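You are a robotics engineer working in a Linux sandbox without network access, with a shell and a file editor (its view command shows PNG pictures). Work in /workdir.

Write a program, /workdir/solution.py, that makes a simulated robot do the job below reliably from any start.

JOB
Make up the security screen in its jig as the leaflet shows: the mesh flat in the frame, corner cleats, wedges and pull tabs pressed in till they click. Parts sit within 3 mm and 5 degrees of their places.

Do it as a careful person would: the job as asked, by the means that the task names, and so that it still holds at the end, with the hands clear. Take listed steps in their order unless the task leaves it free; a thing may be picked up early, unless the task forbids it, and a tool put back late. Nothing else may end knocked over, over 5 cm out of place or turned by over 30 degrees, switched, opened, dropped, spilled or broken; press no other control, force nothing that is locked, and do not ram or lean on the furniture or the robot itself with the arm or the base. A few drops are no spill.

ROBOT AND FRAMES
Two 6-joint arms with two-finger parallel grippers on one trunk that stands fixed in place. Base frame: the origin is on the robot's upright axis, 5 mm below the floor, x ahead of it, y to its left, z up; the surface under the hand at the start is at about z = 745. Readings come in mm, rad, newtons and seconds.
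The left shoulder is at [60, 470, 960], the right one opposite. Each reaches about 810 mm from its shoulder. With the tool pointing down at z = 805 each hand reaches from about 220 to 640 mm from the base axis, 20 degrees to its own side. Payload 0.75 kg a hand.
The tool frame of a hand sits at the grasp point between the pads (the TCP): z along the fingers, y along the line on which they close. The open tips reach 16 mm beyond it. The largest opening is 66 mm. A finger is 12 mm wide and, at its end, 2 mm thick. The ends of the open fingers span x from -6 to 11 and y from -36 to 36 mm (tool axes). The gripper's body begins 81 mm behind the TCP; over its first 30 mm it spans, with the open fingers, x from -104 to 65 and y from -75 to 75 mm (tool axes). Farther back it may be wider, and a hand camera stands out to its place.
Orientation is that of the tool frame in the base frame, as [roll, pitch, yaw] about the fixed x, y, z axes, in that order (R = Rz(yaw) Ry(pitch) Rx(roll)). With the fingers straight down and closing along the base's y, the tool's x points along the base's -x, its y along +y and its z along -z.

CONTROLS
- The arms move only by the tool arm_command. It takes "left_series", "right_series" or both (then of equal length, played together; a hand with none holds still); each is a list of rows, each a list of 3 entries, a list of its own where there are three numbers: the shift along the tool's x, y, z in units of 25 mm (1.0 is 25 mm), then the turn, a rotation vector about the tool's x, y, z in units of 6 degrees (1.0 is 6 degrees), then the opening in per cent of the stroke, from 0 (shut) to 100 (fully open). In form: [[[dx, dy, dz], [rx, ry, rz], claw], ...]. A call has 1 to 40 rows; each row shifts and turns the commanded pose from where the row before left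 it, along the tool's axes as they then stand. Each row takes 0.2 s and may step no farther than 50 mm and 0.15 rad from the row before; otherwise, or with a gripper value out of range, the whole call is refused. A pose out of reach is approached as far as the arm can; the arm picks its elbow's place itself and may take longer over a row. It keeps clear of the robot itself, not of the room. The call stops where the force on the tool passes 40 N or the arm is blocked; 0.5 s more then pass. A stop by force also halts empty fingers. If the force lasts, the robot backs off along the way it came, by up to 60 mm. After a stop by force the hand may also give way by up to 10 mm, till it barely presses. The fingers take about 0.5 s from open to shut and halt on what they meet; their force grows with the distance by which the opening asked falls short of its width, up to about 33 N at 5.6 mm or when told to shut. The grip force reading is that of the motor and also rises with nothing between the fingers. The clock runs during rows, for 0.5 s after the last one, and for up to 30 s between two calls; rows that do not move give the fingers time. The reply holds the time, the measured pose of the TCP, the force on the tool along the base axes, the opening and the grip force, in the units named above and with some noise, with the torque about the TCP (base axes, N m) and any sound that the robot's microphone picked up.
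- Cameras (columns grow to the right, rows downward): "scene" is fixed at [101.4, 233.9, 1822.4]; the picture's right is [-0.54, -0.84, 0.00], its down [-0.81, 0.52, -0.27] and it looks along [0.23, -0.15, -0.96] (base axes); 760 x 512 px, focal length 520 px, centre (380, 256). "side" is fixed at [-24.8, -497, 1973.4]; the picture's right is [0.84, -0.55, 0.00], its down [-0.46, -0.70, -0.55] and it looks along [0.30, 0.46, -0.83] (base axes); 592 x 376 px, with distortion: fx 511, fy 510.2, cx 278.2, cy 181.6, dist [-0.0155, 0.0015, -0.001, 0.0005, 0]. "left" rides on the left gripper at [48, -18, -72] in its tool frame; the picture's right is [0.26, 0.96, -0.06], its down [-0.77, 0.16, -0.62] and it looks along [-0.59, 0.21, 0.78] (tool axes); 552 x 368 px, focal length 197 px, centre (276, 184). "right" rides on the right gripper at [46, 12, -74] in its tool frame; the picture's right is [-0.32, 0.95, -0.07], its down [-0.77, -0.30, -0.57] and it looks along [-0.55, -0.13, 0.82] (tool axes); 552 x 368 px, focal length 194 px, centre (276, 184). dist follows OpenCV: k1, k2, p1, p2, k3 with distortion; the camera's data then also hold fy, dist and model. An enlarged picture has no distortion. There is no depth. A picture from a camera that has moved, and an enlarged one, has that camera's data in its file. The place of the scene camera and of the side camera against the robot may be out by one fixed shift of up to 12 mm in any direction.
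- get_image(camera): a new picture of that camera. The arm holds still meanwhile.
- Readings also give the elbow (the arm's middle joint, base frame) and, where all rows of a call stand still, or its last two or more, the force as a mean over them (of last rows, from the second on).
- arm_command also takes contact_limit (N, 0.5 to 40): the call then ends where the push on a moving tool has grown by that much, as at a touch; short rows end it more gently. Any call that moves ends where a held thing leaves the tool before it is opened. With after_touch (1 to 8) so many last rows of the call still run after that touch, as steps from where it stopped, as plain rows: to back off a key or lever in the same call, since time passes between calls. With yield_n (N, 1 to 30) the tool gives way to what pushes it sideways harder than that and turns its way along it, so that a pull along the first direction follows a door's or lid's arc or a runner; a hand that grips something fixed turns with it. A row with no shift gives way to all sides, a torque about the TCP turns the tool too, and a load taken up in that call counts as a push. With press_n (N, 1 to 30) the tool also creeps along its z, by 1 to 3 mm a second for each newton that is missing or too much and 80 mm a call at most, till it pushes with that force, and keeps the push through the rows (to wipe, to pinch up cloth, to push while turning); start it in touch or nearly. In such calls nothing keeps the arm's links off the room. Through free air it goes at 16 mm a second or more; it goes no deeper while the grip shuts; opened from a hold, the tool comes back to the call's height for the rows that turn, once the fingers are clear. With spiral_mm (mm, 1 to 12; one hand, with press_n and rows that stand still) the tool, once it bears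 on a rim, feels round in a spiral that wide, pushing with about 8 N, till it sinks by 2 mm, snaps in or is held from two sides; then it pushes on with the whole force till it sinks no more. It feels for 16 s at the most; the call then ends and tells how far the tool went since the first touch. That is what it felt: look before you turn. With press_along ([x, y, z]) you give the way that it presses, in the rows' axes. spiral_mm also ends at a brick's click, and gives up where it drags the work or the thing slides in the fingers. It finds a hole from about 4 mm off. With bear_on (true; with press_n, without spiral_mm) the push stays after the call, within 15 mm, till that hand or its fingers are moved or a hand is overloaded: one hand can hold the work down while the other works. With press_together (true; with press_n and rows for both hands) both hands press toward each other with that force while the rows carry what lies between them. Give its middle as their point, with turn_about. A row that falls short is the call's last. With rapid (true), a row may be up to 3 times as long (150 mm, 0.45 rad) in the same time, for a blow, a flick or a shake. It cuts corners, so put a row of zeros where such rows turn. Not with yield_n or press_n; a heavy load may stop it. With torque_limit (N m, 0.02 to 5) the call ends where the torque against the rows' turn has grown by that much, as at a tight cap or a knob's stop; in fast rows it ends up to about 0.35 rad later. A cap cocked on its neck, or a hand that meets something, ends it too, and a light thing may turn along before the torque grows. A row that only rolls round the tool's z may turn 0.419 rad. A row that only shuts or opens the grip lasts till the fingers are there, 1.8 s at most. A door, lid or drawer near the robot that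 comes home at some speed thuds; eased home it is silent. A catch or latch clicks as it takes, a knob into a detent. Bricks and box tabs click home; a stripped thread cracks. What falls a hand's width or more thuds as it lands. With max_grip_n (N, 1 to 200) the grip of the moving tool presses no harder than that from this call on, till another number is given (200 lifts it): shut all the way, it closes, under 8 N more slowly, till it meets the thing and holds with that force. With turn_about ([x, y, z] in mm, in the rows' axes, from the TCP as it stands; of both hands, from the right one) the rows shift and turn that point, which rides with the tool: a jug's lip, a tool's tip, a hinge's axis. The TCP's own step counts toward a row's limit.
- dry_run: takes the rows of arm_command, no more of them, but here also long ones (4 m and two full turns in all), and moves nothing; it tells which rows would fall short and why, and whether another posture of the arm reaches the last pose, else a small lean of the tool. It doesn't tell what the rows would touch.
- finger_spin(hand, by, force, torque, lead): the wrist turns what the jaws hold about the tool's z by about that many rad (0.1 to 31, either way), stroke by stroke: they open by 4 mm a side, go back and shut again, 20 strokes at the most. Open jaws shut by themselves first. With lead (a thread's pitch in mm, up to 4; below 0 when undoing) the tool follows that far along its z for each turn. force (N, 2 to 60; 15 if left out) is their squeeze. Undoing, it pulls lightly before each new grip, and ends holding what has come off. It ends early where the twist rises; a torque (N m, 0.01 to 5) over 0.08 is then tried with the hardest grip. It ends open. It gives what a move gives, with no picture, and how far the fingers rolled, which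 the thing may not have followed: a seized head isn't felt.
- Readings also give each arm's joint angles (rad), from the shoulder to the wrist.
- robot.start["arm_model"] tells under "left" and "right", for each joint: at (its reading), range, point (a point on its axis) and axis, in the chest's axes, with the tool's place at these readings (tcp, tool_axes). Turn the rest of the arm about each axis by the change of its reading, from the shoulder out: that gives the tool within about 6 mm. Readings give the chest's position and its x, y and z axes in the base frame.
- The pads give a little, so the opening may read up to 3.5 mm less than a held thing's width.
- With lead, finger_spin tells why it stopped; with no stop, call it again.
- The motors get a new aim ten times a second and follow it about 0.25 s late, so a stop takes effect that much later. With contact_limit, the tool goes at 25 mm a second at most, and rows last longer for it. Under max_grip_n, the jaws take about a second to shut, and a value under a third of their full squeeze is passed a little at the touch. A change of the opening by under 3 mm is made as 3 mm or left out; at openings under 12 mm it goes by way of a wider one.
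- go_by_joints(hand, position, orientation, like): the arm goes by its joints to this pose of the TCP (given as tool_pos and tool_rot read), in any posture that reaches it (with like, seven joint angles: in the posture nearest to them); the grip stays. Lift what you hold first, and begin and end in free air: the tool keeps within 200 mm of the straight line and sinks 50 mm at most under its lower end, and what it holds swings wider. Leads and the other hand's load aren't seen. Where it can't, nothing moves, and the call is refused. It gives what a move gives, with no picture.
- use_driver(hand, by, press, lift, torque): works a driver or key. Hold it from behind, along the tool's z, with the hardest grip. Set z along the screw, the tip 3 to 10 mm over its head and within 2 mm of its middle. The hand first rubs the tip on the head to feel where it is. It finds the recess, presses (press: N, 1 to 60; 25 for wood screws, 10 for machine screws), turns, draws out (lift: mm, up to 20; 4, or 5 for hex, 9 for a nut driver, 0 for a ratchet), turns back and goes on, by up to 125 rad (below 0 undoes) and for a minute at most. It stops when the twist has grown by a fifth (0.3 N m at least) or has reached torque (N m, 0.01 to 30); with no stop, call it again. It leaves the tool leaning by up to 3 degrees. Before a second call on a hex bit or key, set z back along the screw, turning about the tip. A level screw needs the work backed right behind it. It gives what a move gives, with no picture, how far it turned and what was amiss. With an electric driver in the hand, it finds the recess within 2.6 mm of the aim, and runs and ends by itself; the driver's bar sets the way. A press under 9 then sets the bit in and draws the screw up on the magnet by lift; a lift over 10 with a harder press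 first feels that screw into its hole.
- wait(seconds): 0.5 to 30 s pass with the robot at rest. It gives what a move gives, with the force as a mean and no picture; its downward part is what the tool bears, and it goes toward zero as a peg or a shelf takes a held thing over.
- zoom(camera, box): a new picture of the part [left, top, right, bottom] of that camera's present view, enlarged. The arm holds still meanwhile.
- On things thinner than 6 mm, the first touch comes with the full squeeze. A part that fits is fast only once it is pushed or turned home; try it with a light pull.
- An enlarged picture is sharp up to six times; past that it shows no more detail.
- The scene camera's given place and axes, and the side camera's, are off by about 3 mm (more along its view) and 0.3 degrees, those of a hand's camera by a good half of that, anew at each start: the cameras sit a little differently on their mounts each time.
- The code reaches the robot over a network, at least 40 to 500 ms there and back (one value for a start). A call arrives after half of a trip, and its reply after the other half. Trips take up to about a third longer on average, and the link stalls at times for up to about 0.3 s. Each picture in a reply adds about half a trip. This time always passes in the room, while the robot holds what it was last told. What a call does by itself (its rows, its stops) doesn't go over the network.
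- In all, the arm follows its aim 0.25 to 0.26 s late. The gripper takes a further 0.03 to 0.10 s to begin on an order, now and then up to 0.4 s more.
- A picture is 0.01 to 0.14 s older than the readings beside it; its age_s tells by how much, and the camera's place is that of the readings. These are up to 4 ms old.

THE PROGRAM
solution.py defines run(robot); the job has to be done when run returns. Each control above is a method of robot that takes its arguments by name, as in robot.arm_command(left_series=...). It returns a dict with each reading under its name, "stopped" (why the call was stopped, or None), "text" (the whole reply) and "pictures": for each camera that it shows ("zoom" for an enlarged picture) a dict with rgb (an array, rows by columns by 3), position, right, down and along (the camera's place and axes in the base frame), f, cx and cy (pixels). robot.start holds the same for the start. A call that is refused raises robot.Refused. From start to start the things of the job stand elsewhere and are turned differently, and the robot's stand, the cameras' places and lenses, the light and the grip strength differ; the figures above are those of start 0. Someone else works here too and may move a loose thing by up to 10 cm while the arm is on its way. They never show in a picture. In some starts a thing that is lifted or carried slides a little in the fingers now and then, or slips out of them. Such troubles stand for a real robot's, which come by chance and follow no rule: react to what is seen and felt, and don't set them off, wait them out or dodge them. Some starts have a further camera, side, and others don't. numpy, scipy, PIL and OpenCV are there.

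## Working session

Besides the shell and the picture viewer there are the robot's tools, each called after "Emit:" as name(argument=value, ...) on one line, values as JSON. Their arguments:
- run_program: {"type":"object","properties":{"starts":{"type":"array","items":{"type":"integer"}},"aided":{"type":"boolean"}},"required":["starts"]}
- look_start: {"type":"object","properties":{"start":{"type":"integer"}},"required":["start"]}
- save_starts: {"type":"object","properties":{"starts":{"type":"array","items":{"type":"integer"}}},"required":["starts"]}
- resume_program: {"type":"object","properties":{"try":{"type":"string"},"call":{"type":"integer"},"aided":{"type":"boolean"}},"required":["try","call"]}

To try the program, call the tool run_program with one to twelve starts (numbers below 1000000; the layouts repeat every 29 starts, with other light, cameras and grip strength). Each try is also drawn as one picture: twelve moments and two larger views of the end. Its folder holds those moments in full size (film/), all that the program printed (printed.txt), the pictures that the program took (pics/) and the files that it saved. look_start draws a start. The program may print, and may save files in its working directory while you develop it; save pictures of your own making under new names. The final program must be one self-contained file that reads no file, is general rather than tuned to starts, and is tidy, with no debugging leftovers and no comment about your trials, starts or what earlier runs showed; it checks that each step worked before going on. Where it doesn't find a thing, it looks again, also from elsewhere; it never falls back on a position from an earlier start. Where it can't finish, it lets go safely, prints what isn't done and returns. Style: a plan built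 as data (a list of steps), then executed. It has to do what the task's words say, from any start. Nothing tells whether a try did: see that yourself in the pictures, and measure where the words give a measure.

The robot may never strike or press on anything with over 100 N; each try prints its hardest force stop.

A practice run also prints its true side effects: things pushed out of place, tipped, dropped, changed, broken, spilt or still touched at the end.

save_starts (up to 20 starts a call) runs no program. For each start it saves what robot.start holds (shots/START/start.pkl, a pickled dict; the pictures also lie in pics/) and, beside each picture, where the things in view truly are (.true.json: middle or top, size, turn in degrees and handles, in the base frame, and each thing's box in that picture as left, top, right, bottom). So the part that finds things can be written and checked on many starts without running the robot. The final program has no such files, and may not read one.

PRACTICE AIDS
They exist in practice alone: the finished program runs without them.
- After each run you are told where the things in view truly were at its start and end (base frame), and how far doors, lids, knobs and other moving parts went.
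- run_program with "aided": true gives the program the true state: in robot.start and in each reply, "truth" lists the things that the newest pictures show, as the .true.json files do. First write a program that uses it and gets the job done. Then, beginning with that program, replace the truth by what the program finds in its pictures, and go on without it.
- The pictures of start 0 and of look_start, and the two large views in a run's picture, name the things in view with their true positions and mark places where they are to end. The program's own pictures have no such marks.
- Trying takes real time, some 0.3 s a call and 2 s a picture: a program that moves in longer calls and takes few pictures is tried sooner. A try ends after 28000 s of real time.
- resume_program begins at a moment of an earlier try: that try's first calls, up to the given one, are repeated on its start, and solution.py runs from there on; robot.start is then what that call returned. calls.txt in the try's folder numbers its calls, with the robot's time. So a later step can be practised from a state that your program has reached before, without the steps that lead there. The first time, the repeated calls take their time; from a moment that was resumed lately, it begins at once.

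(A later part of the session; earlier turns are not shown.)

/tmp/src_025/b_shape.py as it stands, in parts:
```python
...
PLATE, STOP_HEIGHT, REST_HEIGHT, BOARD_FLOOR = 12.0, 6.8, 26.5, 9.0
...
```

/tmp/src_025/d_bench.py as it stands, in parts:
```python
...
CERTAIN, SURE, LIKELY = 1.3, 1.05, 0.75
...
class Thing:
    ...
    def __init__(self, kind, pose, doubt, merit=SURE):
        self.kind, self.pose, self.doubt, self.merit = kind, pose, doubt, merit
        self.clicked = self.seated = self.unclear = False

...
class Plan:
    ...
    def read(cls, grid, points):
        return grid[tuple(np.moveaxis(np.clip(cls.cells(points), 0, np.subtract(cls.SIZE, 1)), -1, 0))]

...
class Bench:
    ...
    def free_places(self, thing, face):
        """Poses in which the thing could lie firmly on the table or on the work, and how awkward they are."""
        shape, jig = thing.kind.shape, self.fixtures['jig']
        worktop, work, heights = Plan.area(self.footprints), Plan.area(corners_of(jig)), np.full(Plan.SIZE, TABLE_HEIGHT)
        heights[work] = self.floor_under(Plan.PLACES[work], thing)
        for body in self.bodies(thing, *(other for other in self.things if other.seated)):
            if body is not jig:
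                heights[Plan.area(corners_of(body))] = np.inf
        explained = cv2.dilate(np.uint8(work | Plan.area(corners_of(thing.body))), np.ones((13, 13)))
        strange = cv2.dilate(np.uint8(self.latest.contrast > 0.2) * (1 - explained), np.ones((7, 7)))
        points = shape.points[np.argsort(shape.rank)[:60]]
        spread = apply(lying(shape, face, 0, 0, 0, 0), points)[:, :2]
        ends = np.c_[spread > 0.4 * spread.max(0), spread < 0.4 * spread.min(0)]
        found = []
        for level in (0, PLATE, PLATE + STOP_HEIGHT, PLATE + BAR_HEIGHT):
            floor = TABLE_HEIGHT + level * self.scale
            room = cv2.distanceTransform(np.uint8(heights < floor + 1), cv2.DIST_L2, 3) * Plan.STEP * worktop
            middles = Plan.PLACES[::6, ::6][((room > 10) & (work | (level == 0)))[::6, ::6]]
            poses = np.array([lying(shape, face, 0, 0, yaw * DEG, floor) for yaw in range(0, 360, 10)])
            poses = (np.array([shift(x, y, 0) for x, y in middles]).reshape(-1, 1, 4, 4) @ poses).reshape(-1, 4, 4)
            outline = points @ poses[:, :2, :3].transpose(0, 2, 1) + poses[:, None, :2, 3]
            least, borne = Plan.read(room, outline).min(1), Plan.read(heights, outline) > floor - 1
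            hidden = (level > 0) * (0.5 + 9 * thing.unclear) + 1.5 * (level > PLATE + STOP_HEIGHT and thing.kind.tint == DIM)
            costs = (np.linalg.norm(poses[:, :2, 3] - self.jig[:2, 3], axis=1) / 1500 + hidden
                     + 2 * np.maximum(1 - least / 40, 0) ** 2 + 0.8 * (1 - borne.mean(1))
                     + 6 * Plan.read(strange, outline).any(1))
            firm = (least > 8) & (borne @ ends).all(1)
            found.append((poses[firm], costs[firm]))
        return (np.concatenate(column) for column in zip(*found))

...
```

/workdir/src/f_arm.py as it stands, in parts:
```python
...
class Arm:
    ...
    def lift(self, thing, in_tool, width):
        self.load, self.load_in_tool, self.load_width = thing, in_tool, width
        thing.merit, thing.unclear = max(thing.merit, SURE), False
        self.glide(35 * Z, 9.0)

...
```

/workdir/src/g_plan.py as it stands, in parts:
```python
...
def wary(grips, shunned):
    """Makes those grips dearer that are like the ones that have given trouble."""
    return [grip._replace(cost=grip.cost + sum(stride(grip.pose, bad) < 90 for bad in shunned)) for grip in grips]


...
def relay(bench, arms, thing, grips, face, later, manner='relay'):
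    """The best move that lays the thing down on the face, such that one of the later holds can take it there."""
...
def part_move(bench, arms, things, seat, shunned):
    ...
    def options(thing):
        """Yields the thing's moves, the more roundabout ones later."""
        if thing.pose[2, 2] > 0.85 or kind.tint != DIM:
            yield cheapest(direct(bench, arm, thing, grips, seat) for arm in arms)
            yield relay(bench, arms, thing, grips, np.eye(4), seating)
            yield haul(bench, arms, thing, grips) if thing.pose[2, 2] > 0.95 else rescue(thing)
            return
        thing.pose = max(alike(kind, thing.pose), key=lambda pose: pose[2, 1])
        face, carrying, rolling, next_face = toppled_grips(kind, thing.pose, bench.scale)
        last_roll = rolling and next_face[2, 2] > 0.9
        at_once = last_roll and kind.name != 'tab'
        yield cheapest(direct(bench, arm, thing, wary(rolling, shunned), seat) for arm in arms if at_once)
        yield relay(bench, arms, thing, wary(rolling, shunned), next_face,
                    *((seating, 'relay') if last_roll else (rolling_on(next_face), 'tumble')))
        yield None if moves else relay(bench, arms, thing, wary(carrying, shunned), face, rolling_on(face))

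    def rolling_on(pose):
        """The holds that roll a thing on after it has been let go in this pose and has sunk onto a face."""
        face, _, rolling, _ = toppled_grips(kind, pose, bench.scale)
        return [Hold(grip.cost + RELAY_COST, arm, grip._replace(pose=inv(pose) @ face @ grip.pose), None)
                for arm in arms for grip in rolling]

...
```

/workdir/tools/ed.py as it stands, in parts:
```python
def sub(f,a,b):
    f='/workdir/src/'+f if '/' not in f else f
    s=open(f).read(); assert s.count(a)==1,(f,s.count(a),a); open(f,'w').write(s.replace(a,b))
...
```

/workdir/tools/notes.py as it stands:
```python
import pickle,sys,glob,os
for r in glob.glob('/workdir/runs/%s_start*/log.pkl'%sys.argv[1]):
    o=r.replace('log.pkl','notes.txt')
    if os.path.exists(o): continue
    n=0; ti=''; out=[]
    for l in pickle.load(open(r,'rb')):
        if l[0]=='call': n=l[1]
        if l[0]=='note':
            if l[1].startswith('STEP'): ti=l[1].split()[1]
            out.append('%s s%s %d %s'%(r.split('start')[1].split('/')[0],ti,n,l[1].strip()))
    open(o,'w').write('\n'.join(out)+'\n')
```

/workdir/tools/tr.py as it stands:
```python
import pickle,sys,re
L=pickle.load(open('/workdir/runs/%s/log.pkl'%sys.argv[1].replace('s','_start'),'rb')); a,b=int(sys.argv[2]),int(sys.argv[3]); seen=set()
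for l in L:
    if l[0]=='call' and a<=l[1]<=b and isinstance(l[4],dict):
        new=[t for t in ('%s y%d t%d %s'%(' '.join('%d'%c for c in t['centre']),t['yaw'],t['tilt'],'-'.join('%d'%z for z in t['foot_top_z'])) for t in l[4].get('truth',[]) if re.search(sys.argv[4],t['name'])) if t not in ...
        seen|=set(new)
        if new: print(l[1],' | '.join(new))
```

```bash
cd /workdir && python3 tools/notes.py 024; for r in 025 024; do cat runs/${r}_start*/notes.txt | awk '($2=="s13"||$2=="s14") && ($4=="relay"||$4=="PRINT")' | grep -v "made up" | sed -E 's/ at \[.*z (\[[^]]*\]) to/ \1/; s/ +/ /g' | cut -c1-80 | awk '{printf "%s; ",$0}' | sed 's/relay //g; s/cost //g'; echo; done
```

```text
101 s13 710 right 5.9 [ 0. -52.] [444.7 -49.7 783.7]; 101 s13 720 PRINT left pull tab: the tab was missed by the fingers; 101 s14 809 left 4.7 [ 0. -90.] [279.4 -34.2 748.9]; 101 s14 826 left 2.7 [ 0. -57.] [279.1 39.6 756.8]; 87 s13 676 right 6.3 [ 0. -44.] [294.8 39.8 756.3]; 87 s14 719 right 4.7 [ 0. -90.] [295. 55.7 748.7]; 87 s14 738 right 3.0 [ 0. -52.] [310.1 12.4 756.3]; 88 s13 733 right 5.4 [ 0. -57.] [520.3 25.9 780.3]; 88 s14 787 left 4.6 [ 0. -90.] [370.5 25.6 748.4]; 88 s14 805 left 2.8 [ 0. -57.] [372.6 9.6 755.6]; 89 s13 745 right 2.7 [ 0. -57.] [295.4 129.2 756.5]; 89 s14 795 right 5.1 [ 0. -48.] [340.5 -34. 756.5]; 90 s13 675 left 2.8 [ 0. -57.] [520.1 233.7 755.7]; 90 s14 716 left 3.1 [ 0. -57.] [ 373.8 -124.8 755.7]; 91 s13 925 left 2.6 [ 0. -57.] [339.5 7.8 755.9]; 91 s14 984 left 4.6 [ 0. -90.] [339.7 26.1 748.5]; 91 s14 1002 left 2.7 [ 0. -57.] [342.5 7.3 755.9]; 92 s13 866 left 3.5 [ 0. -52.] [340.4 -95.2 756. ]; 92 s14 922 left 7.3 [ 0. -57.] [491.2 -95. 781.4]; 93 s13 806 right 4.2 [ 0. -48.] [325.5 26.1 757.4]; 93 s14 853 right 6.1 [ 0. -57.] [491.3 41.8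 785.5]; 93 s14 855 PRINT right pull tab: the tab is not where it was; 95 s13 908 right 2.6 [ 0. -57.] [385.1 27.1 757. ]; 95 s14 958 right 4.3 [ 0. -48.] [369.2 -6.4 757. ]; 96 s13 1282 left 4.9 [ 0. -52.] [325.8 84.8 757.3]; 96 s14 1327 left 7.2 [ 0. -57.] [480.1 52.9 785.2]; 96 s14 1342 PRINT right pull tab: the tab was missed by the fingers; 98 s13 1237 left 9.7 [ 0. -57.] [505.3 41.1 783. ]; 98 s14 1285 left 4.7 [ 0. -90.] [338.7 -3.2 748.8]; 98 s14 1306 right 2.7 [ 0. -57.] [357. 12.7 756.5]; 99 s13 841 left 4.1 [ 0. -48.] [309.3 40.7 756.8]; 99 s14 894 right 4.7 [ 0. -90.] [308.7 -51.8 748.9]; 99 s14 910 right 2.8 [ 0. -52.] [324.2 -94.4 756.8]; 
58 s13 1021 right 6.1 [ 0. -44.] [279.6 40.5 756.3]; 58 s14 1056 PRINT right pull tab: the tab was missed by the fingers; 58 s14 1080 right 4.7 [ 0. -90.] [280.2 38.9 748.7]; 60 s13 962 right 2.8 [ 0. -52.] [279.8 85.7 756.5]; 62 s14 983 PRINT right pull tab: the tab was missed by the fingers; 62 s14 1017 left 8.5 [ 0. -57.] [506.5 -20.2 781.4]; 64 s13 905 PRINT left pull tab: the tab was missed by the fingers; 64 s13 934 PRINT left pull tab: the tab was missed by the fingers; 64 s14 1030 left 4.7 [ 0. -90.] [326.6 84.7 749.2]; 65 s13 899 PRINT left pull tab: the tab is not where it was put; 65 s13 940 PRINT left pull tab: the tab was missed by the fingers; 65 s13 977 left 4.7 [ 0. -90.] [370.5 38.8 749.1]; 65 s14 1046 PRINT right pull tab: the tab was missed by the fingers; 65 s14 1080 right 4.6 [ 0. -90.] [368.9 -35.4 749.1]; 66 s14 1145 right 6.5 [ 0. -57.] [505.4 -18.2 784.1]; 68 s14 807 left 4.0 [ 0. -52.] [ 341.1 -113.5 756.1]; 70 s13 1064 PRINT left pull tab: the tab is not where it was put; 70 s13 1086 left 7.6 [ 0. -57.] [474.3 38.8 783.6]; 70 s14 1138 right 4.7 [ 0. -90.] [309.6 23.7 748.9]; 70 s14 1156 left 2.7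 [ 0. -57.] [ 310.5 -110.1 756.7]; 
```

```bash
cd /workdir && cat tools/rep.py | head -30; python3 tools/rep.py refind 025s93:853-856 025s96:1327-1342 025s101:710-720; python3 tools/tr.py 025s96 1320 1345 'tab' | awk '{printf "%s; ",$0}';  python3 tools/tr.py 025s101 705 722 'tab' | awk '{printf "%s; ",$0}'
```

```text
exec(open('/workdir/dev/env.py').read())
# usage: rep.py filter run:calls ...   (flag r: match again)
ims=[]; again='r' in sys.argv
for a in sys.argv[2:]:
    if ':' not in a: continue
    R=Replay(a.split(':')[0].replace('s','_start'))
    for c in a.split(':')[1].split(','):
        seen=set()
        for n,l in R.pick(sys.argv[1],int(c.split('-')[0]),int(c.split('-')[-1])):
            if n not in seen or 'a' in sys.argv: ims+=[R.draw(n,l,again,k) for k in range(len(l[5][0]))]
            seen.add(n)
cols=2 if len(ims) in(1,2,4) else 3 if len(ims)<=9 else 4
sheet(ims[:16],cols,min(552,1400//cols))
1320 487 222 771 y-175 t0 756-787 | 483 47 800 y80 t4 783-816; 1322 483 50 784 y81 t4 768-801; 1323 485 46 785 y81 t4 768-801; 1325 486 45 780 y81 t4 763-796; 1326 485 46 779 y81 t0 764-795; 1340 487 49 779 y81 t5 763-795; 1341 488 49 779 y81 t7 763-796; 1342 485 50 779 y81 t5 763-795; 1343 487 50 779 y81 t2 763-795; 1344 486 50 779 y80 t0 764-795; 705 291 -34 741 y-109 t90 734-748 | 451 -49 802 y100 t2 787-818; 706 456 -49 784 y100 t6 768-801; 707 456 -49 784 y100 t6 768-800; 708 455 -50 777 y100 t7 761-794; 709 454 -50 776 y100 t0 761-791; 718 459 -49 777 y100 t19 760-793; 719 460 -49 777 y101 t24 760-794; 720 459 -49 777 y101 t22 760-794; 721 458 -49 777 y101 t20 760-794; 722 453 -50 776 y101 t0 761-791; 
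```

View /tmp/a.png

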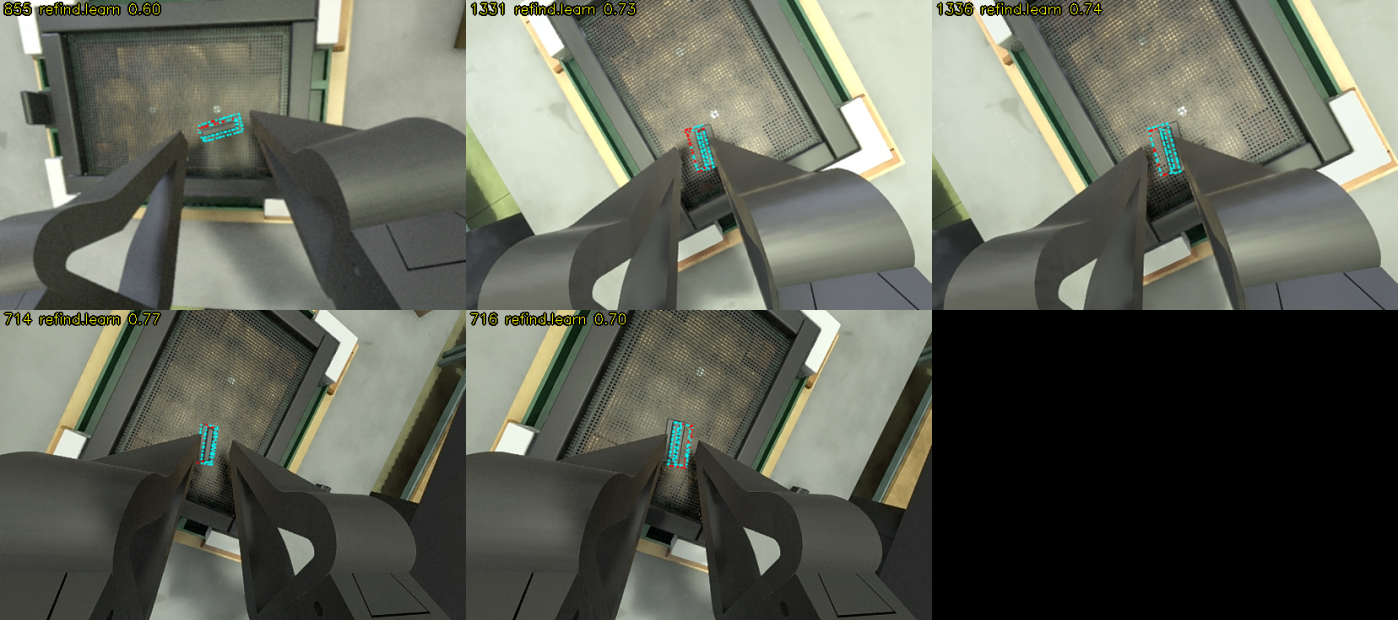

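```bash
cd /workdir && python3 - <<'E'
exec(open('tools/ed.py').read())
sub('d_bench.py','self.clicked = self.seated = self.unclear = False','self.clicked = self.seated = self.unclear = self.handled = False')
sub('d_bench.py','+ 1.5 * (level > PLATE + STOP_HEIGHT','+ 3 * (level > PLATE + STOP_HEIGHT')
sub('f_arm.py','thing.merit, thing.unclear = max(thing.merit, SURE), False','thing.merit, thing.unclear, thing.handled = max(thing.merit, SURE), False, True')
sub('g_plan.py','''        yield None if moves else relay(bench, arms, thing, wary(carrying, shunned), face, rolling_on(face))
''','''        worthwhile = not moves or kind.name == 'tab' and not thing.handled
        yield worthwhile and relay(bench, arms, thing, wary(carrying, shunned), face, rolling_on(face))
''')
E
python3 tools/build.py dev/dbg.py dev/drop.py dev/rec.py && python3 tools/lint.py; cat dev/t_plan.py | head -40; df -h /workdir | tail -1; du -sh runs
```

```text
2467 lines
exec(open('/workdir/dev/env.py').read())
class R: pass
for i in map(int,sys.argv[1:]):
    b=loadbench(i); r=R(); r.start=pickle.load(open('/workdir/shots/%d/start.pkl'%i,'rb')); f=Fitter(r); f.bench=b; b.latest=Plan(View(r.start['pictures']['scene']),b.beyond_table); out=[]; t0=time.time()
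    for st in PLAN:
        kind=st.kind; seat=b.jig@shift((b.scale-1)*st.place[:3,3])@st.place; T=[t for t in b.of_kind(kind) if not t.seated]; txt=''.join(w[0] for w in kind.split()).upper()+':'
        for hop in range(6):
            if not T: break
            mv=st.choose(b,f.arms,[t for t in T if b.on_jig(t.middle)] or T,seat,[])
            if not mv: txt+='XXX'; T[0].pose=seat; T[0].seated=True; break
            b.latest.contrast[cv2.dilate(np.uint8(Plan.area(corners_of(mv.thing.body))),np.ones((13,13)))>0]=0
            txt+=mv.arm.side[0]+{'haul':'~','tumble':'@','rescue':'!','relay':'^' if b.on_jig(Thing(mv.thing.kind,mv.goal,0).middle) else '_'}.get(mv.manner,'')+('%.0f'%mv.cost if mv.cost>2.5 and mv.manner in('seat','spread') else ''); mv.thing.pose=mv.goal
            if mv.manner in('seat','spread'): mv.thing.seated=True; break
            face=min(mv.thing.kind.faces,key=lambda face:np.linalg.norm((face-mv.goal)[2,:3]))
            mv.thing.pose=lying(mv.thing.kind.shape,face,*mv.thing.middle[:2],heading(mv.goal),corners_of(mv.thing.body)[:,2].min())
        out.append(txt)
    print(i,' '.join(out),'%.0fs'%(time.time()-t0),flush=True)
/dev/vda        252G   15G   67G  18% /
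13G	runs
```

```bash
cd /workdir && (python3 dev/t_plan.py 0 1 2 3 4 5 6 7 > /tmp/p1 & python3 dev/t_plan.py 8 9 10 11 12 13 14 > /tmp/p2; wait); cat /tmp/p1 /tmp/p2
```

```text
0 LB:l LB:l SB:l SB:l C:l C:l C:l C:l M:r LW:l3 LW:r SW:r SW:r_l T:r_l T:r_r_r 17s
1 LB:l4 LB:l3 SB:l SB:r~l^r C:l C:r C:l C:l M:r LW:r_l3 LW:r SW:r SW:r_l T:l_l T:l_l_r 19s
8 LB:l3 LB:l SB:l SB:l^r C:l C:l_r C:l C:l M:r LW:r_l LW:r SW:r SW:r@l6 T:r_l T:r^r 44s
9 LB:l LB:l SB:l SB:l C:l C:l4 C:l C:l M:r LW:r_l LW:r8 SW:r SW:r_l T:l_l_l T:l_l_r 30s
10 LB:l_r LB:l SB:l SB:l^r C:l3 C:r C:r C:l M:r4 LW:r LW:r SW:r SW:r4 T:r_r T:l_r 16s
11 LB:l3 LB:l SB:l SB:r~l^r C:l C:r C:r C:l M:r LW:r5 LW:r SW:r SW:l T:l_r_l T:l_l_r 18s
12 LB:l LB:l SB:l SB:l^r C:l C:r C:l C:l M:r LW:r3 LW:r7 SW:r SW:r_l T:r_r_l T:l_l_r 27sTraceback (most recent call last):
  File "/workdir/dev/t_plan.py", line 4, in <module>
    b=loadbench(i); r=R(); r.start=pickle.load(open('/workdir/shots/%d/start.pkl'%i,'rb')); f=Fitter(r); f.bench=b; b.latest=Plan(View(r.start['pictures']['scene']),b.beyond_table); out=[]; t0=time.time()
  File "<string>", line 36, in loadbench
FileNotFoundError: [Errno 2] No such file or directory: '/workdir/dev/bench/bench2.pkl'
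Traceback (most recent call last):
  File "/workdir/dev/t_plan.py", line 4, in <module>
    b=loadbench(i); r=R(); r.start=pickle.load(open('/workdir/shots/%d/start.pkl'%i,'rb')); f=Fitter(r); f.bench=b; b.latest=Plan(View(r.start['pictures']['scene']),b.beyond_table); out=[]; t0=time.time()
  File "<string>", line 36, in loadbench
FileNotFoundError: [Errno 2] No such file or directory: '/workdir/dev/bench/bench13.pkl'
```

Emit:
run_program(starts=[123,126,129,117,118,120,121,124,125,127,128,130], aided=true)

```text
start 123: the program ran to its end; ended at 2567 s after 1280 calls; force stops 0; side effects: none; picture: runs/026_start123/film.png
truly, at the start (base frame, mm): long frame bar middle [736.0, 373.0, 748.0], turned -104.0 degrees; short frame bar middle [539.0, 334.0, 748.0], turned -85.0 degrees; long frame bar middle [609.0, 249.0, 748.0], turned -91.0 degrees; short frame bar middle [469.0, 275.0, 748.0], turned -94.0 degrees; steel mesh sheet middle [599.0, -322.0, 769.0], turned -89.0 degrees; corner cleat middle [457.0, 420.0, 749.0], turned 173.0 degrees; long mesh wedge middle [497.0, -350.0, 758.0], turned -93.0 degrees; corner cleat middle [377.0, 320.0, 749.0], turned 94.0 degrees; short mesh wedge middle [353.0, -191.0, 748.0], turned 64.0 degrees; pull tab middle [502.0, 171.0, 747.0], turned -153.0 degrees; corner cleat middle [377.0, 198.0, 749.0], turned -108.0 degrees; long mesh wedge middle [452.0, -348.0, 758.0], turned -93.0 degrees; corner cleat middle [386.0, 77.0, 749.0], turned 167.0 degrees; short mesh wedge middle [311.0, -357.0, 748.0], turned 86.0 degrees; pull tab middle [360.0, -74.0, 747.0], turned 84.0 degrees; wedge board middle [429.0, -347.0, 749.0], turned -93.0 degrees
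truly, at the end (base frame, mm): long frame bar middle [477.0, -33.0, 761.0], turned -93.0 degrees; short frame bar middle [549.0, -146.0, 761.0], turned -3.0 degrees; long frame bar middle [632.0, -40.0, 761.0], turned 87.0 degrees; short frame bar middle [559.0, 73.0, 761.0], turned 177.0 degrees; steel mesh sheet middle [553.0, -36.0, 767.0], turned -92.0 degrees; corner cleat middle [630.0, 63.0, 769.0], turned 87.0 degrees; long mesh wedge middle [625.0, -40.0, 769.0], turned 87.0 degrees; corner cleat middle [488.0, 70.0, 769.0], turned 177.0 degrees; short mesh wedge middle [559.0, 66.0, 769.0], turned 177.0 degrees; pull tab middle [549.0, -156.0, 776.0], turned 177.0 degrees; corner cleat middle [478.0, -136.0, 769.0], turned -93.0 degrees; long mesh wedge middle [483.0, -33.0, 769.0], turned -93.0 degrees; corner cleat middle [621.0, -142.0, 769.0], turned -3.0 degrees; short mesh wedge middle [550.0, -139.0, 769.0], turned 177.0 degrees; pull tab middle [560.0, 83.0, 776.0], turned 178.0 degrees; pull handle box middle [344.0, -973.0, 755.0], turned -95.0 degrees
The screen is made up.

start 126: the program ran to its end; ended at 1510 s after 952 calls; force stops 3, the hardest at 43 N; side effects: none; picture: runs/026_start126/film.png
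truly, at the start (base frame, mm): long frame bar middle [403.0, 147.0, 751.0], turned -94.0 degrees; short frame bar middle [528.0, 226.0, 751.0], turned 76.0 degrees; long frame bar middle [474.0, 289.0, 751.0], turned -97.0 degrees; short frame bar middle [609.0, 137.0, 751.0], turned -98.0 degrees; steel mesh sheet middle [579.0, -419.0, 772.0], turned 116.0 degrees; corner cleat middle [352.0, -36.0, 752.0], turned -60.0 degrees; long mesh wedge middle [473.0, -448.0, 760.0], turned -93.0 degrees; corner cleat middle [321.0, 174.0, 752.0], turned 162.0 degrees; short mesh wedge middle [723.0, -388.0, 751.0], turned 63.0 degrees; pull tab middle [376.0, -169.0, 750.0], turned -151.0 degrees; corner cleat middle [329.0, 66.0, 752.0], turned -81.0 degrees; long mesh wedge middle [431.0, -454.0, 760.0], turned -93.0 degrees; corner cleat middle [595.0, -275.0, 752.0], turned -86.0 degrees; short mesh wedge middle [441.0, -286.0, 751.0], turned -10.0 degrees; pull tab middle [393.0, 315.0, 750.0], turned -90.0 degrees; wedge board middle [411.0, -445.0, 752.0], turned -93.0 degrees
truly, at the end (base frame, mm): long frame bar middle [583.0, -106.0, 763.0], turned 90.0 degrees; short frame bar middle [511.0, -6.0, 763.0], turned -180.0 degrees; long frame bar middle [441.0, -107.0, 763.0], turned -90.0 degrees; short frame bar middle [512.0, -207.0, 763.0], turned 0.0 degrees; steel mesh sheet middle [511.0, -106.0, 768.0], turned 90.0 degrees; corner cleat middle [447.0, -201.0, 770.0], turned -90.0 degrees; long mesh wedge middle [577.0, -106.0, 770.0], turned -90.0 degrees; corner cleat middle [576.0, -11.0, 770.0], turned 90.0 degrees; short mesh wedge middle [511.0, -12.0, 770.0], turned 0.0 degrees; pull tab middle [511.0, 3.0, 776.0], turned 0.0 degrees; corner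 cleat middle [446.0, -12.0, 770.0], turned -180.0 degrees; long mesh wedge middle [447.0, -107.0, 770.0], turned -90.0 degrees; corner cleat middle [577.0, -201.0, 770.0], turned 0.0 degrees; short mesh wedge middle [512.0, -201.0, 770.0], turned 0.0 degrees; pull tab middle [512.0, -216.0, 776.0], turned 0.0 degrees; wedge board middle [409.0, -445.0, 752.0], turned -92.0 degrees
The screen is made up.

start 129: the program ran to its end; ended at 3194 s after 1510 calls; force stops 0; side effects: none; picture: runs/026_start129/film.png
truly, at the start (base frame, mm): long frame bar middle [511.0, 313.0, 750.0], turned -89.0 degrees; short frame bar middle [617.0, 254.0, 750.0], turned -69.0 degrees; long frame bar middle [438.0, 332.0, 750.0], turned -86.0 degrees; short frame bar middle [381.0, 292.0, 750.0], turned -84.0 degrees; steel mesh sheet middle [601.0, -311.0, 768.0], turned -70.0 degrees; corner cleat middle [309.0, 463.0, 751.0], turned 97.0 degrees; long mesh wedge middle [461.0, -313.0, 760.0], turned -86.0 degrees; corner cleat middle [623.0, -141.0, 751.0], turned -43.0 degrees; short mesh wedge middle [354.0, -170.0, 751.0], turned -70.0 degrees; pull tab middle [299.0, -177.0, 750.0], turned -80.0 degrees; corner cleat middle [306.0, 224.0, 751.0], turned 109.0 degrees; long mesh wedge middle [418.0, -316.0, 760.0], turned -86.0 degrees; corner cleat middle [293.0, 100.0, 751.0], turned 171.0 degrees; short mesh wedge middle [293.0, -328.0, 751.0], turned -93.0 degrees; pull tab middle [324.0, -16.0, 750.0], turned -135.0 degrees; wedge board middle [396.0, -317.0, 751.0], turned -86.0 degrees
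truly, at the end (base frame, mm): long frame bar middle [426.0, 6.0, 762.0], turned -86.0 degrees; short frame bar middle [507.0, -94.0, 762.0], turned 4.0 degrees; long frame bar middle [575.0, 15.0, 762.0], turned 94.0 degrees; short frame bar middle [494.0, 116.0, 762.0], turned -176.0 degrees; steel mesh sheet middle [500.0, 10.0, 768.0], turned -86.0 degrees; corner cleat middle [426.0, 105.0, 770.0], turned -177.0 degrees; long mesh wedge middle [432.0, 6.0, 770.0], turned -86.0 degrees; corner cleat middle [438.0, -93.0, 770.0], turned -86.0 degrees; short mesh wedge middle [494.0, 110.0, 770.0], turned -176.0 degrees; pull tab middle [369.0, -27.0, 749.0], turned 82.0 degrees; corner cleat middle [575.0, -84.0, 770.0], turned 4.0 degrees; long mesh wedge middle [568.0, 15.0, 770.0], turned -86.0 degrees; corner cleat middle [562.0, 114.0, 770.0], turned 94.0 degrees; short mesh wedge middle [507.0, -88.0, 770.0], turned 4.0 degrees; pull tab middle [493.0, 126.0, 777.0], turned 4.0 degrees; pull handle box middle [394.0, -943.0, 756.0], turned -88.0 degrees
Giving up: it has not worked after many attempts.
Not done: right pull tab

start 117: the program ran to its end; ended at 1774 s after 1079 calls; force stops 1, the hardest at 44 N; side effects: none; picture: runs/026_start117/film.png
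truly, at the start (base frame, mm): long frame bar middle [493.0, 303.0, 748.0], turned -98.0 degrees; short frame bar middle [563.0, 285.0, 748.0], turned 74.0 degrees; long frame bar middle [668.0, 284.0, 748.0], turned -92.0 degrees; short frame bar middle [376.0, 269.0, 748.0], turned -73.0 degrees; steel mesh sheet middle [599.0, -198.0, 770.0], turned -120.0 degrees; corner cleat middle [348.0, 444.0, 748.0], turned 139.0 degrees; long mesh wedge middle [466.0, -270.0, 757.0], turned -75.0 degrees; corner cleat middle [380.0, 41.0, 748.0], turned 116.0 degrees; short mesh wedge middle [390.0, -291.0, 757.0], turned 105.0 degrees; pull tab middle [313.0, 42.0, 747.0], turned -80.0 degrees; corner cleat middle [323.0, 258.0, 748.0], turned -85.0 degrees; long mesh wedge middle [428.0, -281.0, 757.0], turned -75.0 degrees; corner cleat middle [325.0, 177.0, 748.0], turned -179.0 degrees; short mesh wedge middle [353.0, -105.0, 748.0], turned 37.0 degrees; pull tab middle [377.0, 108.0, 747.0], turned 97.0 degrees; wedge board middle [409.0, -286.0, 748.0], turned -75.0 degrees
truly, at the end (base frame, mm): long frame bar middle [594.0, 15.0, 759.0], turned 95.0 degrees; short frame bar middle [517.0, 105.0, 759.0], turned -175.0 degrees; long frame bar middle [458.0, 3.0, 759.0], turned -85.0 degrees; short frame bar middle [535.0, -88.0, 759.0], turned 5.0 degrees; steel mesh sheet middle [526.0, 8.0, 764.0], turned -85.0 degrees; corner cleat middle [472.0, -88.0, 766.0], turned -85.0 degrees; long mesh wedge middle [464.0, 3.0, 766.0], turned -85.0 degrees; corner cleat middle [597.0, -76.0, 766.0], turned 5.0 degrees; short mesh wedge middle [518.0, 99.0, 766.0], turned -175.0 degrees; pull tab middle [516.0, 114.0, 772.0], turned -174.0 degrees; corner cleat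 middle [455.0, 94.0, 766.0], turned -175.0 degrees; long mesh wedge middle [588.0, 14.0, 766.0], turned -85.0 degrees; corner cleat middle [580.0, 105.0, 766.0], turned 95.0 degrees; short mesh wedge middle [534.0, -82.0, 766.0], turned 5.0 degrees; pull tab middle [535.0, -96.0, 772.0], turned 5.0 degrees
The screen is made up.

start 118: the program ran to its end; ended at 1534 s after 891 calls; force stops 1, the hardest at 40 N; side effects: none; picture: runs/026_start118/film.png
truly, at the start (base frame, mm): long frame bar middle [558.0, 411.0, 739.0], turned 94.0 degrees; short frame bar middle [372.0, 389.0, 739.0], turned -70.0 degrees; long frame bar middle [471.0, 357.0, 739.0], turned 94.0 degrees; short frame bar middle [315.0, 331.0, 739.0], turned -75.0 degrees; steel mesh sheet middle [626.0, -219.0, 758.0], turned 119.0 degrees; corner cleat middle [254.0, 313.0, 740.0], turned -76.0 degrees; long mesh wedge middle [454.0, -268.0, 749.0], turned -72.0 degrees; corner cleat middle [251.0, 171.0, 740.0], turned 22.0 degrees; short mesh wedge middle [372.0, -295.0, 749.0], turned 108.0 degrees; pull tab middle [301.0, -131.0, 739.0], turned 56.0 degrees; corner cleat middle [326.0, 53.0, 740.0], turned 41.0 degrees; long mesh wedge middle [413.0, -282.0, 749.0], turned -72.0 degrees; corner cleat middle [305.0, 124.0, 740.0], turned -150.0 degrees; short mesh wedge middle [331.0, -309.0, 749.0], turned 108.0 degrees; pull tab middle [392.0, -116.0, 739.0], turned -54.0 degrees; wedge board middle [392.0, -289.0, 740.0], turned -72.0 degrees
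truly, at the end (base frame, mm): long frame bar middle [554.0, 90.0, 752.0], turned 97.0 degrees; short frame bar middle [467.0, 185.0, 752.0], turned -173.0 degrees; long frame bar middle [406.0, 73.0, 752.0], turned -83.0 degrees; short frame bar middle [493.0, -23.0, 752.0], turned 7.0 degrees; steel mesh sheet middle [480.0, 81.0, 757.0], turned 97.0 degrees; corner cleat middle [401.0, 171.0, 759.0], turned -173.0 degrees; long mesh wedge middle [547.0, 89.0, 759.0], turned -83.0 degrees; corner cleat middle [424.0, -25.0, 759.0], turned -83.0 degrees; short mesh wedge middle [492.0, -16.0, 759.0], turned 7.0 degrees; pull tab middle [494.0, -32.0, 766.0], turned -174.0 degrees; corner cleat middle [560.0, -8.0, 759.0], turned 7.0 degrees; long mesh wedge middle [413.0, 73.0, 759.0], turned 97.0 degrees; corner cleat middle [536.0, 187.0, 759.0], turned 97.0 degrees; short mesh wedge middle [468.0, 179.0, 759.0], turned -173.0 degrees; pull tab middle [466.0, 195.0, 766.0], turned -173.0 degrees; pull handle box middle [427.0, -877.0, 746.0], turned -85.0 degrees
The screen is made up.

start 120: the program ran to its end; ended at 1977 s after 1088 calls; force stops 2, the hardest at 44 N; side effects: none; picture: runs/026_start120/film.png
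truly, at the start (base frame, mm): long frame bar middle [470.0, 408.0, 744.0], turned 97.0 degrees; short frame bar middle [675.0, 153.0, 744.0], turned -81.0 degrees; long frame bar middle [583.0, 329.0, 744.0], turned -83.0 degrees; short frame bar middle [390.0, 325.0, 744.0], turned -112.0 degrees; steel mesh sheet middle [614.0, -211.0, 764.0], turned -116.0 degrees; corner cleat middle [334.0, -138.0, 745.0], turned 22.0 degrees; long mesh wedge middle [448.0, -315.0, 753.0], turned -98.0 degrees; corner cleat middle [362.0, 144.0, 745.0], turned 30.0 degrees; short mesh wedge middle [464.0, -153.0, 744.0], turned -174.0 degrees; pull tab middle [308.0, 203.0, 744.0], turned -114.0 degrees; corner cleat middle [376.0, 26.0, 745.0], turned -98.0 degrees; long mesh wedge middle [410.0, -295.0, 753.0], turned -97.0 degrees; corner cleat middle [304.0, 44.0, 745.0], turned 77.0 degrees; short mesh wedge middle [328.0, -285.0, 753.0], turned 83.0 degrees; pull tab middle [339.0, 466.0, 744.0], turned 124.0 degrees; wedge board middle [389.0, -293.0, 745.0], turned -97.0 degrees
truly, at the end (base frame, mm): long frame bar middle [579.0, 15.0, 756.0], turned 89.0 degrees; short frame bar middle [507.0, -84.0, 756.0], turned -1.0 degrees; long frame bar middle [437.0, 18.0, 756.0], turned -91.0 degrees; short frame bar middle [510.0, 116.0, 756.0], turned 179.0 degrees; steel mesh sheet middle [508.0, 17.0, 761.0], turned -91.0 degrees; corner cleat middle [442.0, -77.0, 763.0], turned -91.0 degrees; long mesh wedge middle [443.0, 17.0, 763.0], turned 89.0 degrees; corner cleat middle [575.0, 109.0, 763.0], turned 89.0 degrees; short mesh wedge middle [510.0, 110.0, 763.0], turned -1.0 degrees; pull tab middle [510.0, 125.0, 769.0], turned 179.0 degrees; corner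 cleat middle [445.0, 111.0, 763.0], turned 179.0 degrees; long mesh wedge middle [573.0, 15.0, 763.0], turned -91.0 degrees; corner cleat middle [571.0, -79.0, 763.0], turned -1.0 degrees; short mesh wedge middle [507.0, -78.0, 763.0], turned 179.0 degrees; pull tab middle [506.0, -93.0, 769.0], turned 179.0 degrees; pull handle box middle [327.0, -927.0, 751.0], turned -93.0 degrees
The screen is made up.

start 121: the program ran to its end; ended at 1832 s after 1094 calls; force stops 0; side effects: none; picture: runs/026_start121/film.png
truly, at the start (base frame, mm): long frame bar middle [448.0, 195.0, 746.0], turned -101.0 degrees; short frame bar middle [573.0, 142.0, 746.0], turned 93.0 degrees; long frame bar middle [505.0, 220.0, 746.0], turned 79.0 degrees; short frame bar middle [634.0, 198.0, 746.0], turned -77.0 degrees; steel mesh sheet middle [586.0, -474.0, 766.0], turned 70.0 degrees; corner cleat middle [428.0, 47.0, 746.0], turned -55.0 degrees; long mesh wedge middle [407.0, -451.0, 755.0], turned -103.0 degrees; corner cleat middle [388.0, 247.0, 746.0], turned -97.0 degrees; short mesh wedge middle [408.0, -305.0, 746.0], turned 176.0 degrees; pull tab middle [379.0, 413.0, 745.0], turned 39.0 degrees; corner cleat middle [331.0, -192.0, 746.0], turned 88.0 degrees; long mesh wedge middle [367.0, -442.0, 755.0], turned -103.0 degrees; corner cleat middle [343.0, -47.0, 746.0], turned -60.0 degrees; short mesh wedge middle [298.0, -298.0, 746.0], turned -127.0 degrees; pull tab middle [359.0, 115.0, 745.0], turned 73.0 degrees; wedge board middle [347.0, -438.0, 747.0], turned -103.0 degrees
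truly, at the end (base frame, mm): long frame bar middle [447.0, -129.0, 757.0], turned -96.0 degrees; short frame bar middle [527.0, -38.0, 757.0], turned 174.0 degrees; long frame bar middle [587.0, -145.0, 757.0], turned 84.0 degrees; short frame bar middle [506.0, -237.0, 757.0], turned -6.0 degrees; steel mesh sheet middle [516.0, -137.0, 763.0], turned 84.0 degrees; corner cleat middle [443.0, -224.0, 765.0], turned -96.0 degrees; long mesh wedge middle [581.0, -144.0, 765.0], turned -96.0 degrees; corner cleat middle [462.0, -36.0, 765.0], turned 174.0 degrees; short mesh wedge middle [527.0, -44.0, 765.0], turned 174.0 degrees; pull tab middle [528.0, -28.0, 771.0], turned 173.0 degrees; corner cleat middle [571.0, -238.0, 765.0], turned -6.0 degrees; long mesh wedge middle [453.0, -130.0, 765.0], turned 84.0 degrees; corner cleat middle [591.0, -50.0, 765.0], turned 84.0 degrees; short mesh wedge middle [507.0, -231.0, 765.0], turned 174.0 degrees; pull tab middle [505.0, -246.0, 771.0], turned -6.0 degrees; wedge board middle [345.0, -437.0, 747.0], turned -103.0 degrees
The screen is made up.

start 124: the program ran to its end; ended at 1680 s after 1010 calls; force stops 0; side effects: none; picture: runs/026_start124/film.png
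truly, at the start (base frame, mm): long frame bar middle [570.0, 437.0, 743.0], turned -93.0 degrees; short frame bar middle [505.0, 291.0, 743.0], turned 86.0 degrees; long frame bar middle [700.0, 468.0, 743.0], turned -61.0 degrees; short frame bar middle [398.0, 334.0, 743.0], turned -84.0 degrees; steel mesh sheet middle [670.0, -277.0, 763.0], turned 71.0 degrees; corner cleat middle [345.0, 523.0, 744.0], turned -177.0 degrees; long mesh wedge middle [525.0, -281.0, 753.0], turned -88.0 degrees; corner cleat middle [337.0, 365.0, 744.0], turned -119.0 degrees; short mesh wedge middle [380.0, -40.0, 744.0], turned -42.0 degrees; pull tab middle [322.0, -120.0, 743.0], turned -106.0 degrees; corner cleat middle [338.0, 268.0, 744.0], turned -63.0 degrees; long mesh wedge middle [481.0, -282.0, 753.0], turned -88.0 degrees; corner cleat middle [337.0, 164.0, 744.0], turned 16.0 degrees; short mesh wedge middle [334.0, -238.0, 744.0], turned 102.0 degrees; pull tab middle [375.0, -154.0, 743.0], turned -162.0 degrees; wedge board middle [458.0, -283.0, 744.0], turned -88.0 degrees
truly, at the end (base frame, mm): long frame bar middle [614.0, 50.0, 756.0], turned 96.0 degrees; short frame bar middle [550.0, -65.0, 756.0], turned 6.0 degrees; long frame bar middle [463.0, 35.0, 756.0], turned -84.0 degrees; short frame bar middle [527.0, 150.0, 756.0], turned -174.0 degrees; steel mesh sheet middle [538.0, 43.0, 762.0], turned 96.0 degrees; corner cleat middle [480.0, -66.0, 763.0], turned -84.0 degrees; long mesh wedge middle [469.0, 36.0, 764.0], turned 96.0 degrees; corner cleat middle [597.0, 151.0, 763.0], turned 96.0 degrees; short mesh wedge middle [528.0, 144.0, 764.0], turned -174.0 degrees; pull tab middle [551.0, -74.0, 770.0], turned -174.0 degrees; corner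 cleat middle [458.0, 137.0, 763.0], turned -174.0 degrees; long mesh wedge middle [608.0, 50.0, 764.0], turned -84.0 degrees; corner cleat middle [619.0, -51.0, 763.0], turned 6.0 degrees; short mesh wedge middle [549.0, -58.0, 764.0], turned -174.0 degrees; pull tab middle [526.0, 160.0, 770.0], turned -174.0 degrees
The screen is made up.

start 125: the program ran to its end; ended at 1597 s after 994 calls; force stops 1, the hardest at 45 N; side effects: none; picture: runs/026_start125/film.png
truly, at the start (base frame, mm): long frame bar middle [465.0, 392.0, 743.0], turned 105.0 degrees; short frame bar middle [550.0, 469.0, 743.0], turned 94.0 degrees; long frame bar middle [628.0, 418.0, 743.0], turned -92.0 degrees; short frame bar middle [371.0, 507.0, 743.0], turned 106.0 degrees; steel mesh sheet middle [558.0, -196.0, 761.0], turned -78.0 degrees; corner cleat middle [268.0, 503.0, 744.0], turned -48.0 degrees; long mesh wedge middle [450.0, -239.0, 754.0], turned -85.0 degrees; corner cleat middle [389.0, 299.0, 744.0], turned -87.0 degrees; short mesh wedge middle [360.0, -247.0, 754.0], turned 95.0 degrees; pull tab middle [353.0, 87.0, 743.0], turned -150.0 degrees; corner cleat middle [301.0, 310.0, 744.0], turned -58.0 degrees; long mesh wedge middle [657.0, -118.0, 744.0], turned 85.0 degrees; corner cleat middle [311.0, 15.0, 744.0], turned 93.0 degrees; short mesh wedge middle [315.0, -251.0, 754.0], turned 95.0 degrees; pull tab middle [312.0, 190.0, 743.0], turned -111.0 degrees; wedge board middle [382.0, -245.0, 745.0], turned -85.0 degrees
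truly, at the end (base frame, mm): long frame bar middle [576.0, 110.0, 756.0], turned 95.0 degrees; short frame bar middle [489.0, 212.0, 756.0], turned -175.0 degrees; long frame bar middle [421.0, 96.0, 756.0], turned -85.0 degrees; short frame bar middle [509.0, -7.0, 756.0], turned 5.0 degrees; steel mesh sheet middle [498.0, 102.0, 763.0], turned -85.0 degrees; corner cleat middle [418.0, 199.0, 764.0], turned -175.0 degrees; long mesh wedge middle [570.0, 109.0, 765.0], turned -85.0 degrees; corner cleat middle [580.0, 6.0, 764.0], turned 5.0 degrees; short mesh wedge middle [508.0, 0.0, 765.0], turned 5.0 degrees; pull tab middle [488.0, 222.0, 771.0], turned -175.0 degrees; corner cleat middle [437.0, -7.0, 764.0], turned -85.0 degrees; long mesh wedge middle [428.0, 96.0, 765.0], turned 95.0 degrees; corner cleat middle [560.0, 213.0, 764.0], turned 95.0 degrees; short mesh wedge middle [489.0, 206.0, 765.0], turned -175.0 degrees; pull tab middle [510.0, -17.0, 771.0], turned 5.0 degrees; pull handle box middle [419.0, -854.0, 750.0], turned -87.0 degrees
The screen is made up.

start 127: the program ran to its end; ended at 1887 s after 1125 calls; force stops 1, the hardest at 41 N; side effects: none; picture: runs/026_start127/film.png
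truly, at the start (base frame, mm): long frame bar middle [642.0, 349.0, 742.0], turned 55.0 degrees; short frame bar middle [478.0, 296.0, 742.0], turned -83.0 degrees; long frame bar middle [406.0, 341.0, 742.0], turned 84.0 degrees; short frame bar middle [549.0, 399.0, 742.0], turned -87.0 degrees; steel mesh sheet middle [583.0, -217.0, 764.0], turned 78.0 degrees; corner cleat middle [335.0, -135.0, 743.0], turned 41.0 degrees; long mesh wedge middle [464.0, -253.0, 752.0], turned -87.0 degrees; corner cleat middle [320.0, 298.0, 743.0], turned -75.0 degrees; short mesh wedge middle [379.0, -264.0, 752.0], turned -88.0 degrees; pull tab middle [325.0, 107.0, 742.0], turned 46.0 degrees; corner cleat middle [328.0, 175.0, 743.0], turned 169.0 degrees; long mesh wedge middle [421.0, -258.0, 752.0], turned -87.0 degrees; corner cleat middle [373.0, -17.0, 743.0], turned -151.0 degrees; short mesh wedge middle [283.0, -188.0, 743.0], turned -89.0 degrees; pull tab middle [317.0, 388.0, 742.0], turned -54.0 degrees; wedge board middle [400.0, -263.0, 744.0], turned -87.0 degrees
truly, at the end (base frame, mm): long frame bar middle [443.0, 15.0, 755.0], turned -89.0 degrees; short frame bar middle [514.0, 121.0, 755.0], turned -179.0 degrees; long frame bar middle [591.0, 18.0, 755.0], turned 91.0 degrees; short frame bar middle [520.0, -89.0, 755.0], turned 1.0 degrees; steel mesh sheet middle [516.0, 16.0, 761.0], turned 91.0 degrees; corner cleat middle [587.0, -81.0, 762.0], turned 1.0 degrees; long mesh wedge middle [585.0, 18.0, 763.0], turned -89.0 degrees; corner cleat middle [583.0, 116.0, 762.0], turned 91.0 degrees; short mesh wedge middle [514.0, 115.0, 763.0], turned 1.0 degrees; pull tab middle [514.0, 131.0, 769.0], turned -179.0 degrees; corner cleat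 middle [446.0, 113.0, 762.0], turned -179.0 degrees; long mesh wedge middle [449.0, 15.0, 763.0], turned 91.0 degrees; corner cleat middle [451.0, -84.0, 762.0], turned -89.0 degrees; short mesh wedge middle [519.0, -82.0, 763.0], turned 1.0 degrees; pull tab middle [520.0, -98.0, 769.0], turned 1.0 degrees; pull handle box middle [371.0, -933.0, 750.0], turned -91.0 degrees
The screen is made up.

start 128: the program ran to its end; ended at 2142 s after 1453 calls; force stops 0; side effects: none; picture: runs/026_start128/film.png
truly, at the start (base frame, mm): long frame bar middle [654.0, 300.0, 742.0], turned -107.0 degrees; short frame bar middle [425.0, 299.0, 742.0], turned -98.0 degrees; long frame bar middle [356.0, 318.0, 742.0], turned 89.0 degrees; short frame bar middle [526.0, 304.0, 742.0], turned -78.0 degrees; steel mesh sheet middle [596.0, -310.0, 764.0], turned 107.0 degrees; corner cleat middle [320.0, 479.0, 743.0], turned 169.0 degrees; long mesh wedge middle [452.0, -293.0, 752.0], turned -66.0 degrees; corner cleat middle [296.0, 316.0, 743.0], turned -110.0 degrees; short mesh wedge middle [343.0, -263.0, 752.0], turned 113.0 degrees; pull tab middle [312.0, 125.0, 742.0], turned -35.0 degrees; corner cleat middle [325.0, -54.0, 743.0], turned -18.0 degrees; long mesh wedge middle [611.0, -142.0, 742.0], turned 14.0 degrees; corner cleat middle [349.0, 34.0, 743.0], turned -119.0 degrees; short mesh wedge middle [332.0, -346.0, 752.0], turned -66.0 degrees; pull tab middle [328.0, -162.0, 742.0], turned 115.0 degrees; wedge board middle [392.0, -319.0, 743.0], turned -66.0 degrees
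truly, at the end (base frame, mm): long frame bar middle [417.0, -1.0, 755.0], turned -85.0 degrees; short frame bar middle [502.0, -101.0, 755.0], turned 5.0 degrees; long frame bar middle [567.0, 12.0, 755.0], turned 95.0 degrees; short frame bar middle [482.0, 111.0, 755.0], turned -175.0 degrees; steel mesh sheet middle [492.0, 5.0, 761.0], turned 95.0 degrees; corner cleat middle [432.0, -101.0, 763.0], turned -85.0 degrees; long mesh wedge middle [423.0, -1.0, 763.0], turned 95.0 degrees; corner cleat middle [414.0, 99.0, 763.0], turned -175.0 degrees; short mesh wedge middle [501.0, -94.0, 763.0], turned -175.0 degrees; pull tab middle [481.0, 121.0, 769.0], turned 6.0 degrees; corner cleat middle [551.0, 112.0, 763.0], turned 96.0 degrees; long mesh wedge middle [560.0, 12.0, 763.0], turned 95.0 degrees; corner cleat middle [570.0, -88.0, 763.0], turned 5.0 degrees; short mesh wedge middle [483.0, 105.0, 763.0], turned -175.0 degrees; pull tab middle [502.0, -110.0, 769.0], turned -175.0 degrees
The screen is made up.

start 130: the program ran to its end; ended at 1815 s after 1102 calls; force stops 2, the hardest at 44 N; side effects: none; picture: runs/026_start130/film.png
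truly, at the start (base frame, mm): long frame bar middle [629.0, 203.0, 742.0], turned -116.0 degrees; short frame bar middle [462.0, 268.0, 742.0], turned -108.0 degrees; long frame bar middle [524.0, 201.0, 742.0], turned 67.0 degrees; short frame bar middle [372.0, 239.0, 742.0], turned -87.0 degrees; steel mesh sheet middle [508.0, -443.0, 763.0], turned 91.0 degrees; corner cleat middle [322.0, 388.0, 742.0], turned 19.0 degrees; long mesh wedge middle [463.0, -263.0, 742.0], turned -7.0 degrees; corner cleat middle [308.0, 174.0, 742.0], turned 178.0 degrees; short mesh wedge middle [279.0, -394.0, 752.0], turned 76.0 degrees; pull tab middle [291.0, -34.0, 741.0], turned -109.0 degrees; corner cleat middle [253.0, -141.0, 742.0], turned -107.0 degrees; long mesh wedge middle [320.0, -416.0, 752.0], turned -104.0 degrees; corner cleat middle [251.0, -243.0, 742.0], turned -113.0 degrees; short mesh wedge middle [298.0, -210.0, 742.0], turned 85.0 degrees; pull tab middle [311.0, 116.0, 741.0], turned 3.0 degrees; wedge board middle [301.0, -400.0, 743.0], turned -104.0 degrees
truly, at the end (base frame, mm): long frame bar middle [380.0, -79.0, 754.0], turned -97.0 degrees; short frame bar middle [442.0, -195.0, 754.0], turned -7.0 degrees; long frame bar middle [530.0, -98.0, 754.0], turned 83.0 degrees; short frame bar middle [468.0, 18.0, 754.0], turned 173.0 degrees; steel mesh sheet middle [455.0, -88.0, 760.0], turned 83.0 degrees; corner cleat middle [399.0, 20.0, 762.0], turned 173.0 degrees; long mesh wedge middle [524.0, -97.0, 762.0], turned -97.0 degrees; corner cleat middle [537.0, 3.0, 762.0], turned 83.0 degrees; short mesh wedge middle [468.0, 11.0, 762.0], turned 173.0 degrees; pull tab middle [470.0, 27.0, 769.0], turned 173.0 degrees; corner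 cleat middle [512.0, -198.0, 762.0], turned -7.0 degrees; long mesh wedge middle [387.0, -80.0, 762.0], turned 83.0 degrees; corner cleat middle [374.0, -181.0, 762.0], turned -97.0 degrees; short mesh wedge middle [443.0, -189.0, 762.0], turned -7.0 degrees; pull tab middle [441.0, -205.0, 769.0], turned -7.0 degrees; wedge board middle [304.0, -400.0, 743.0], turned -102.0 degrees
The screen is made up.
```

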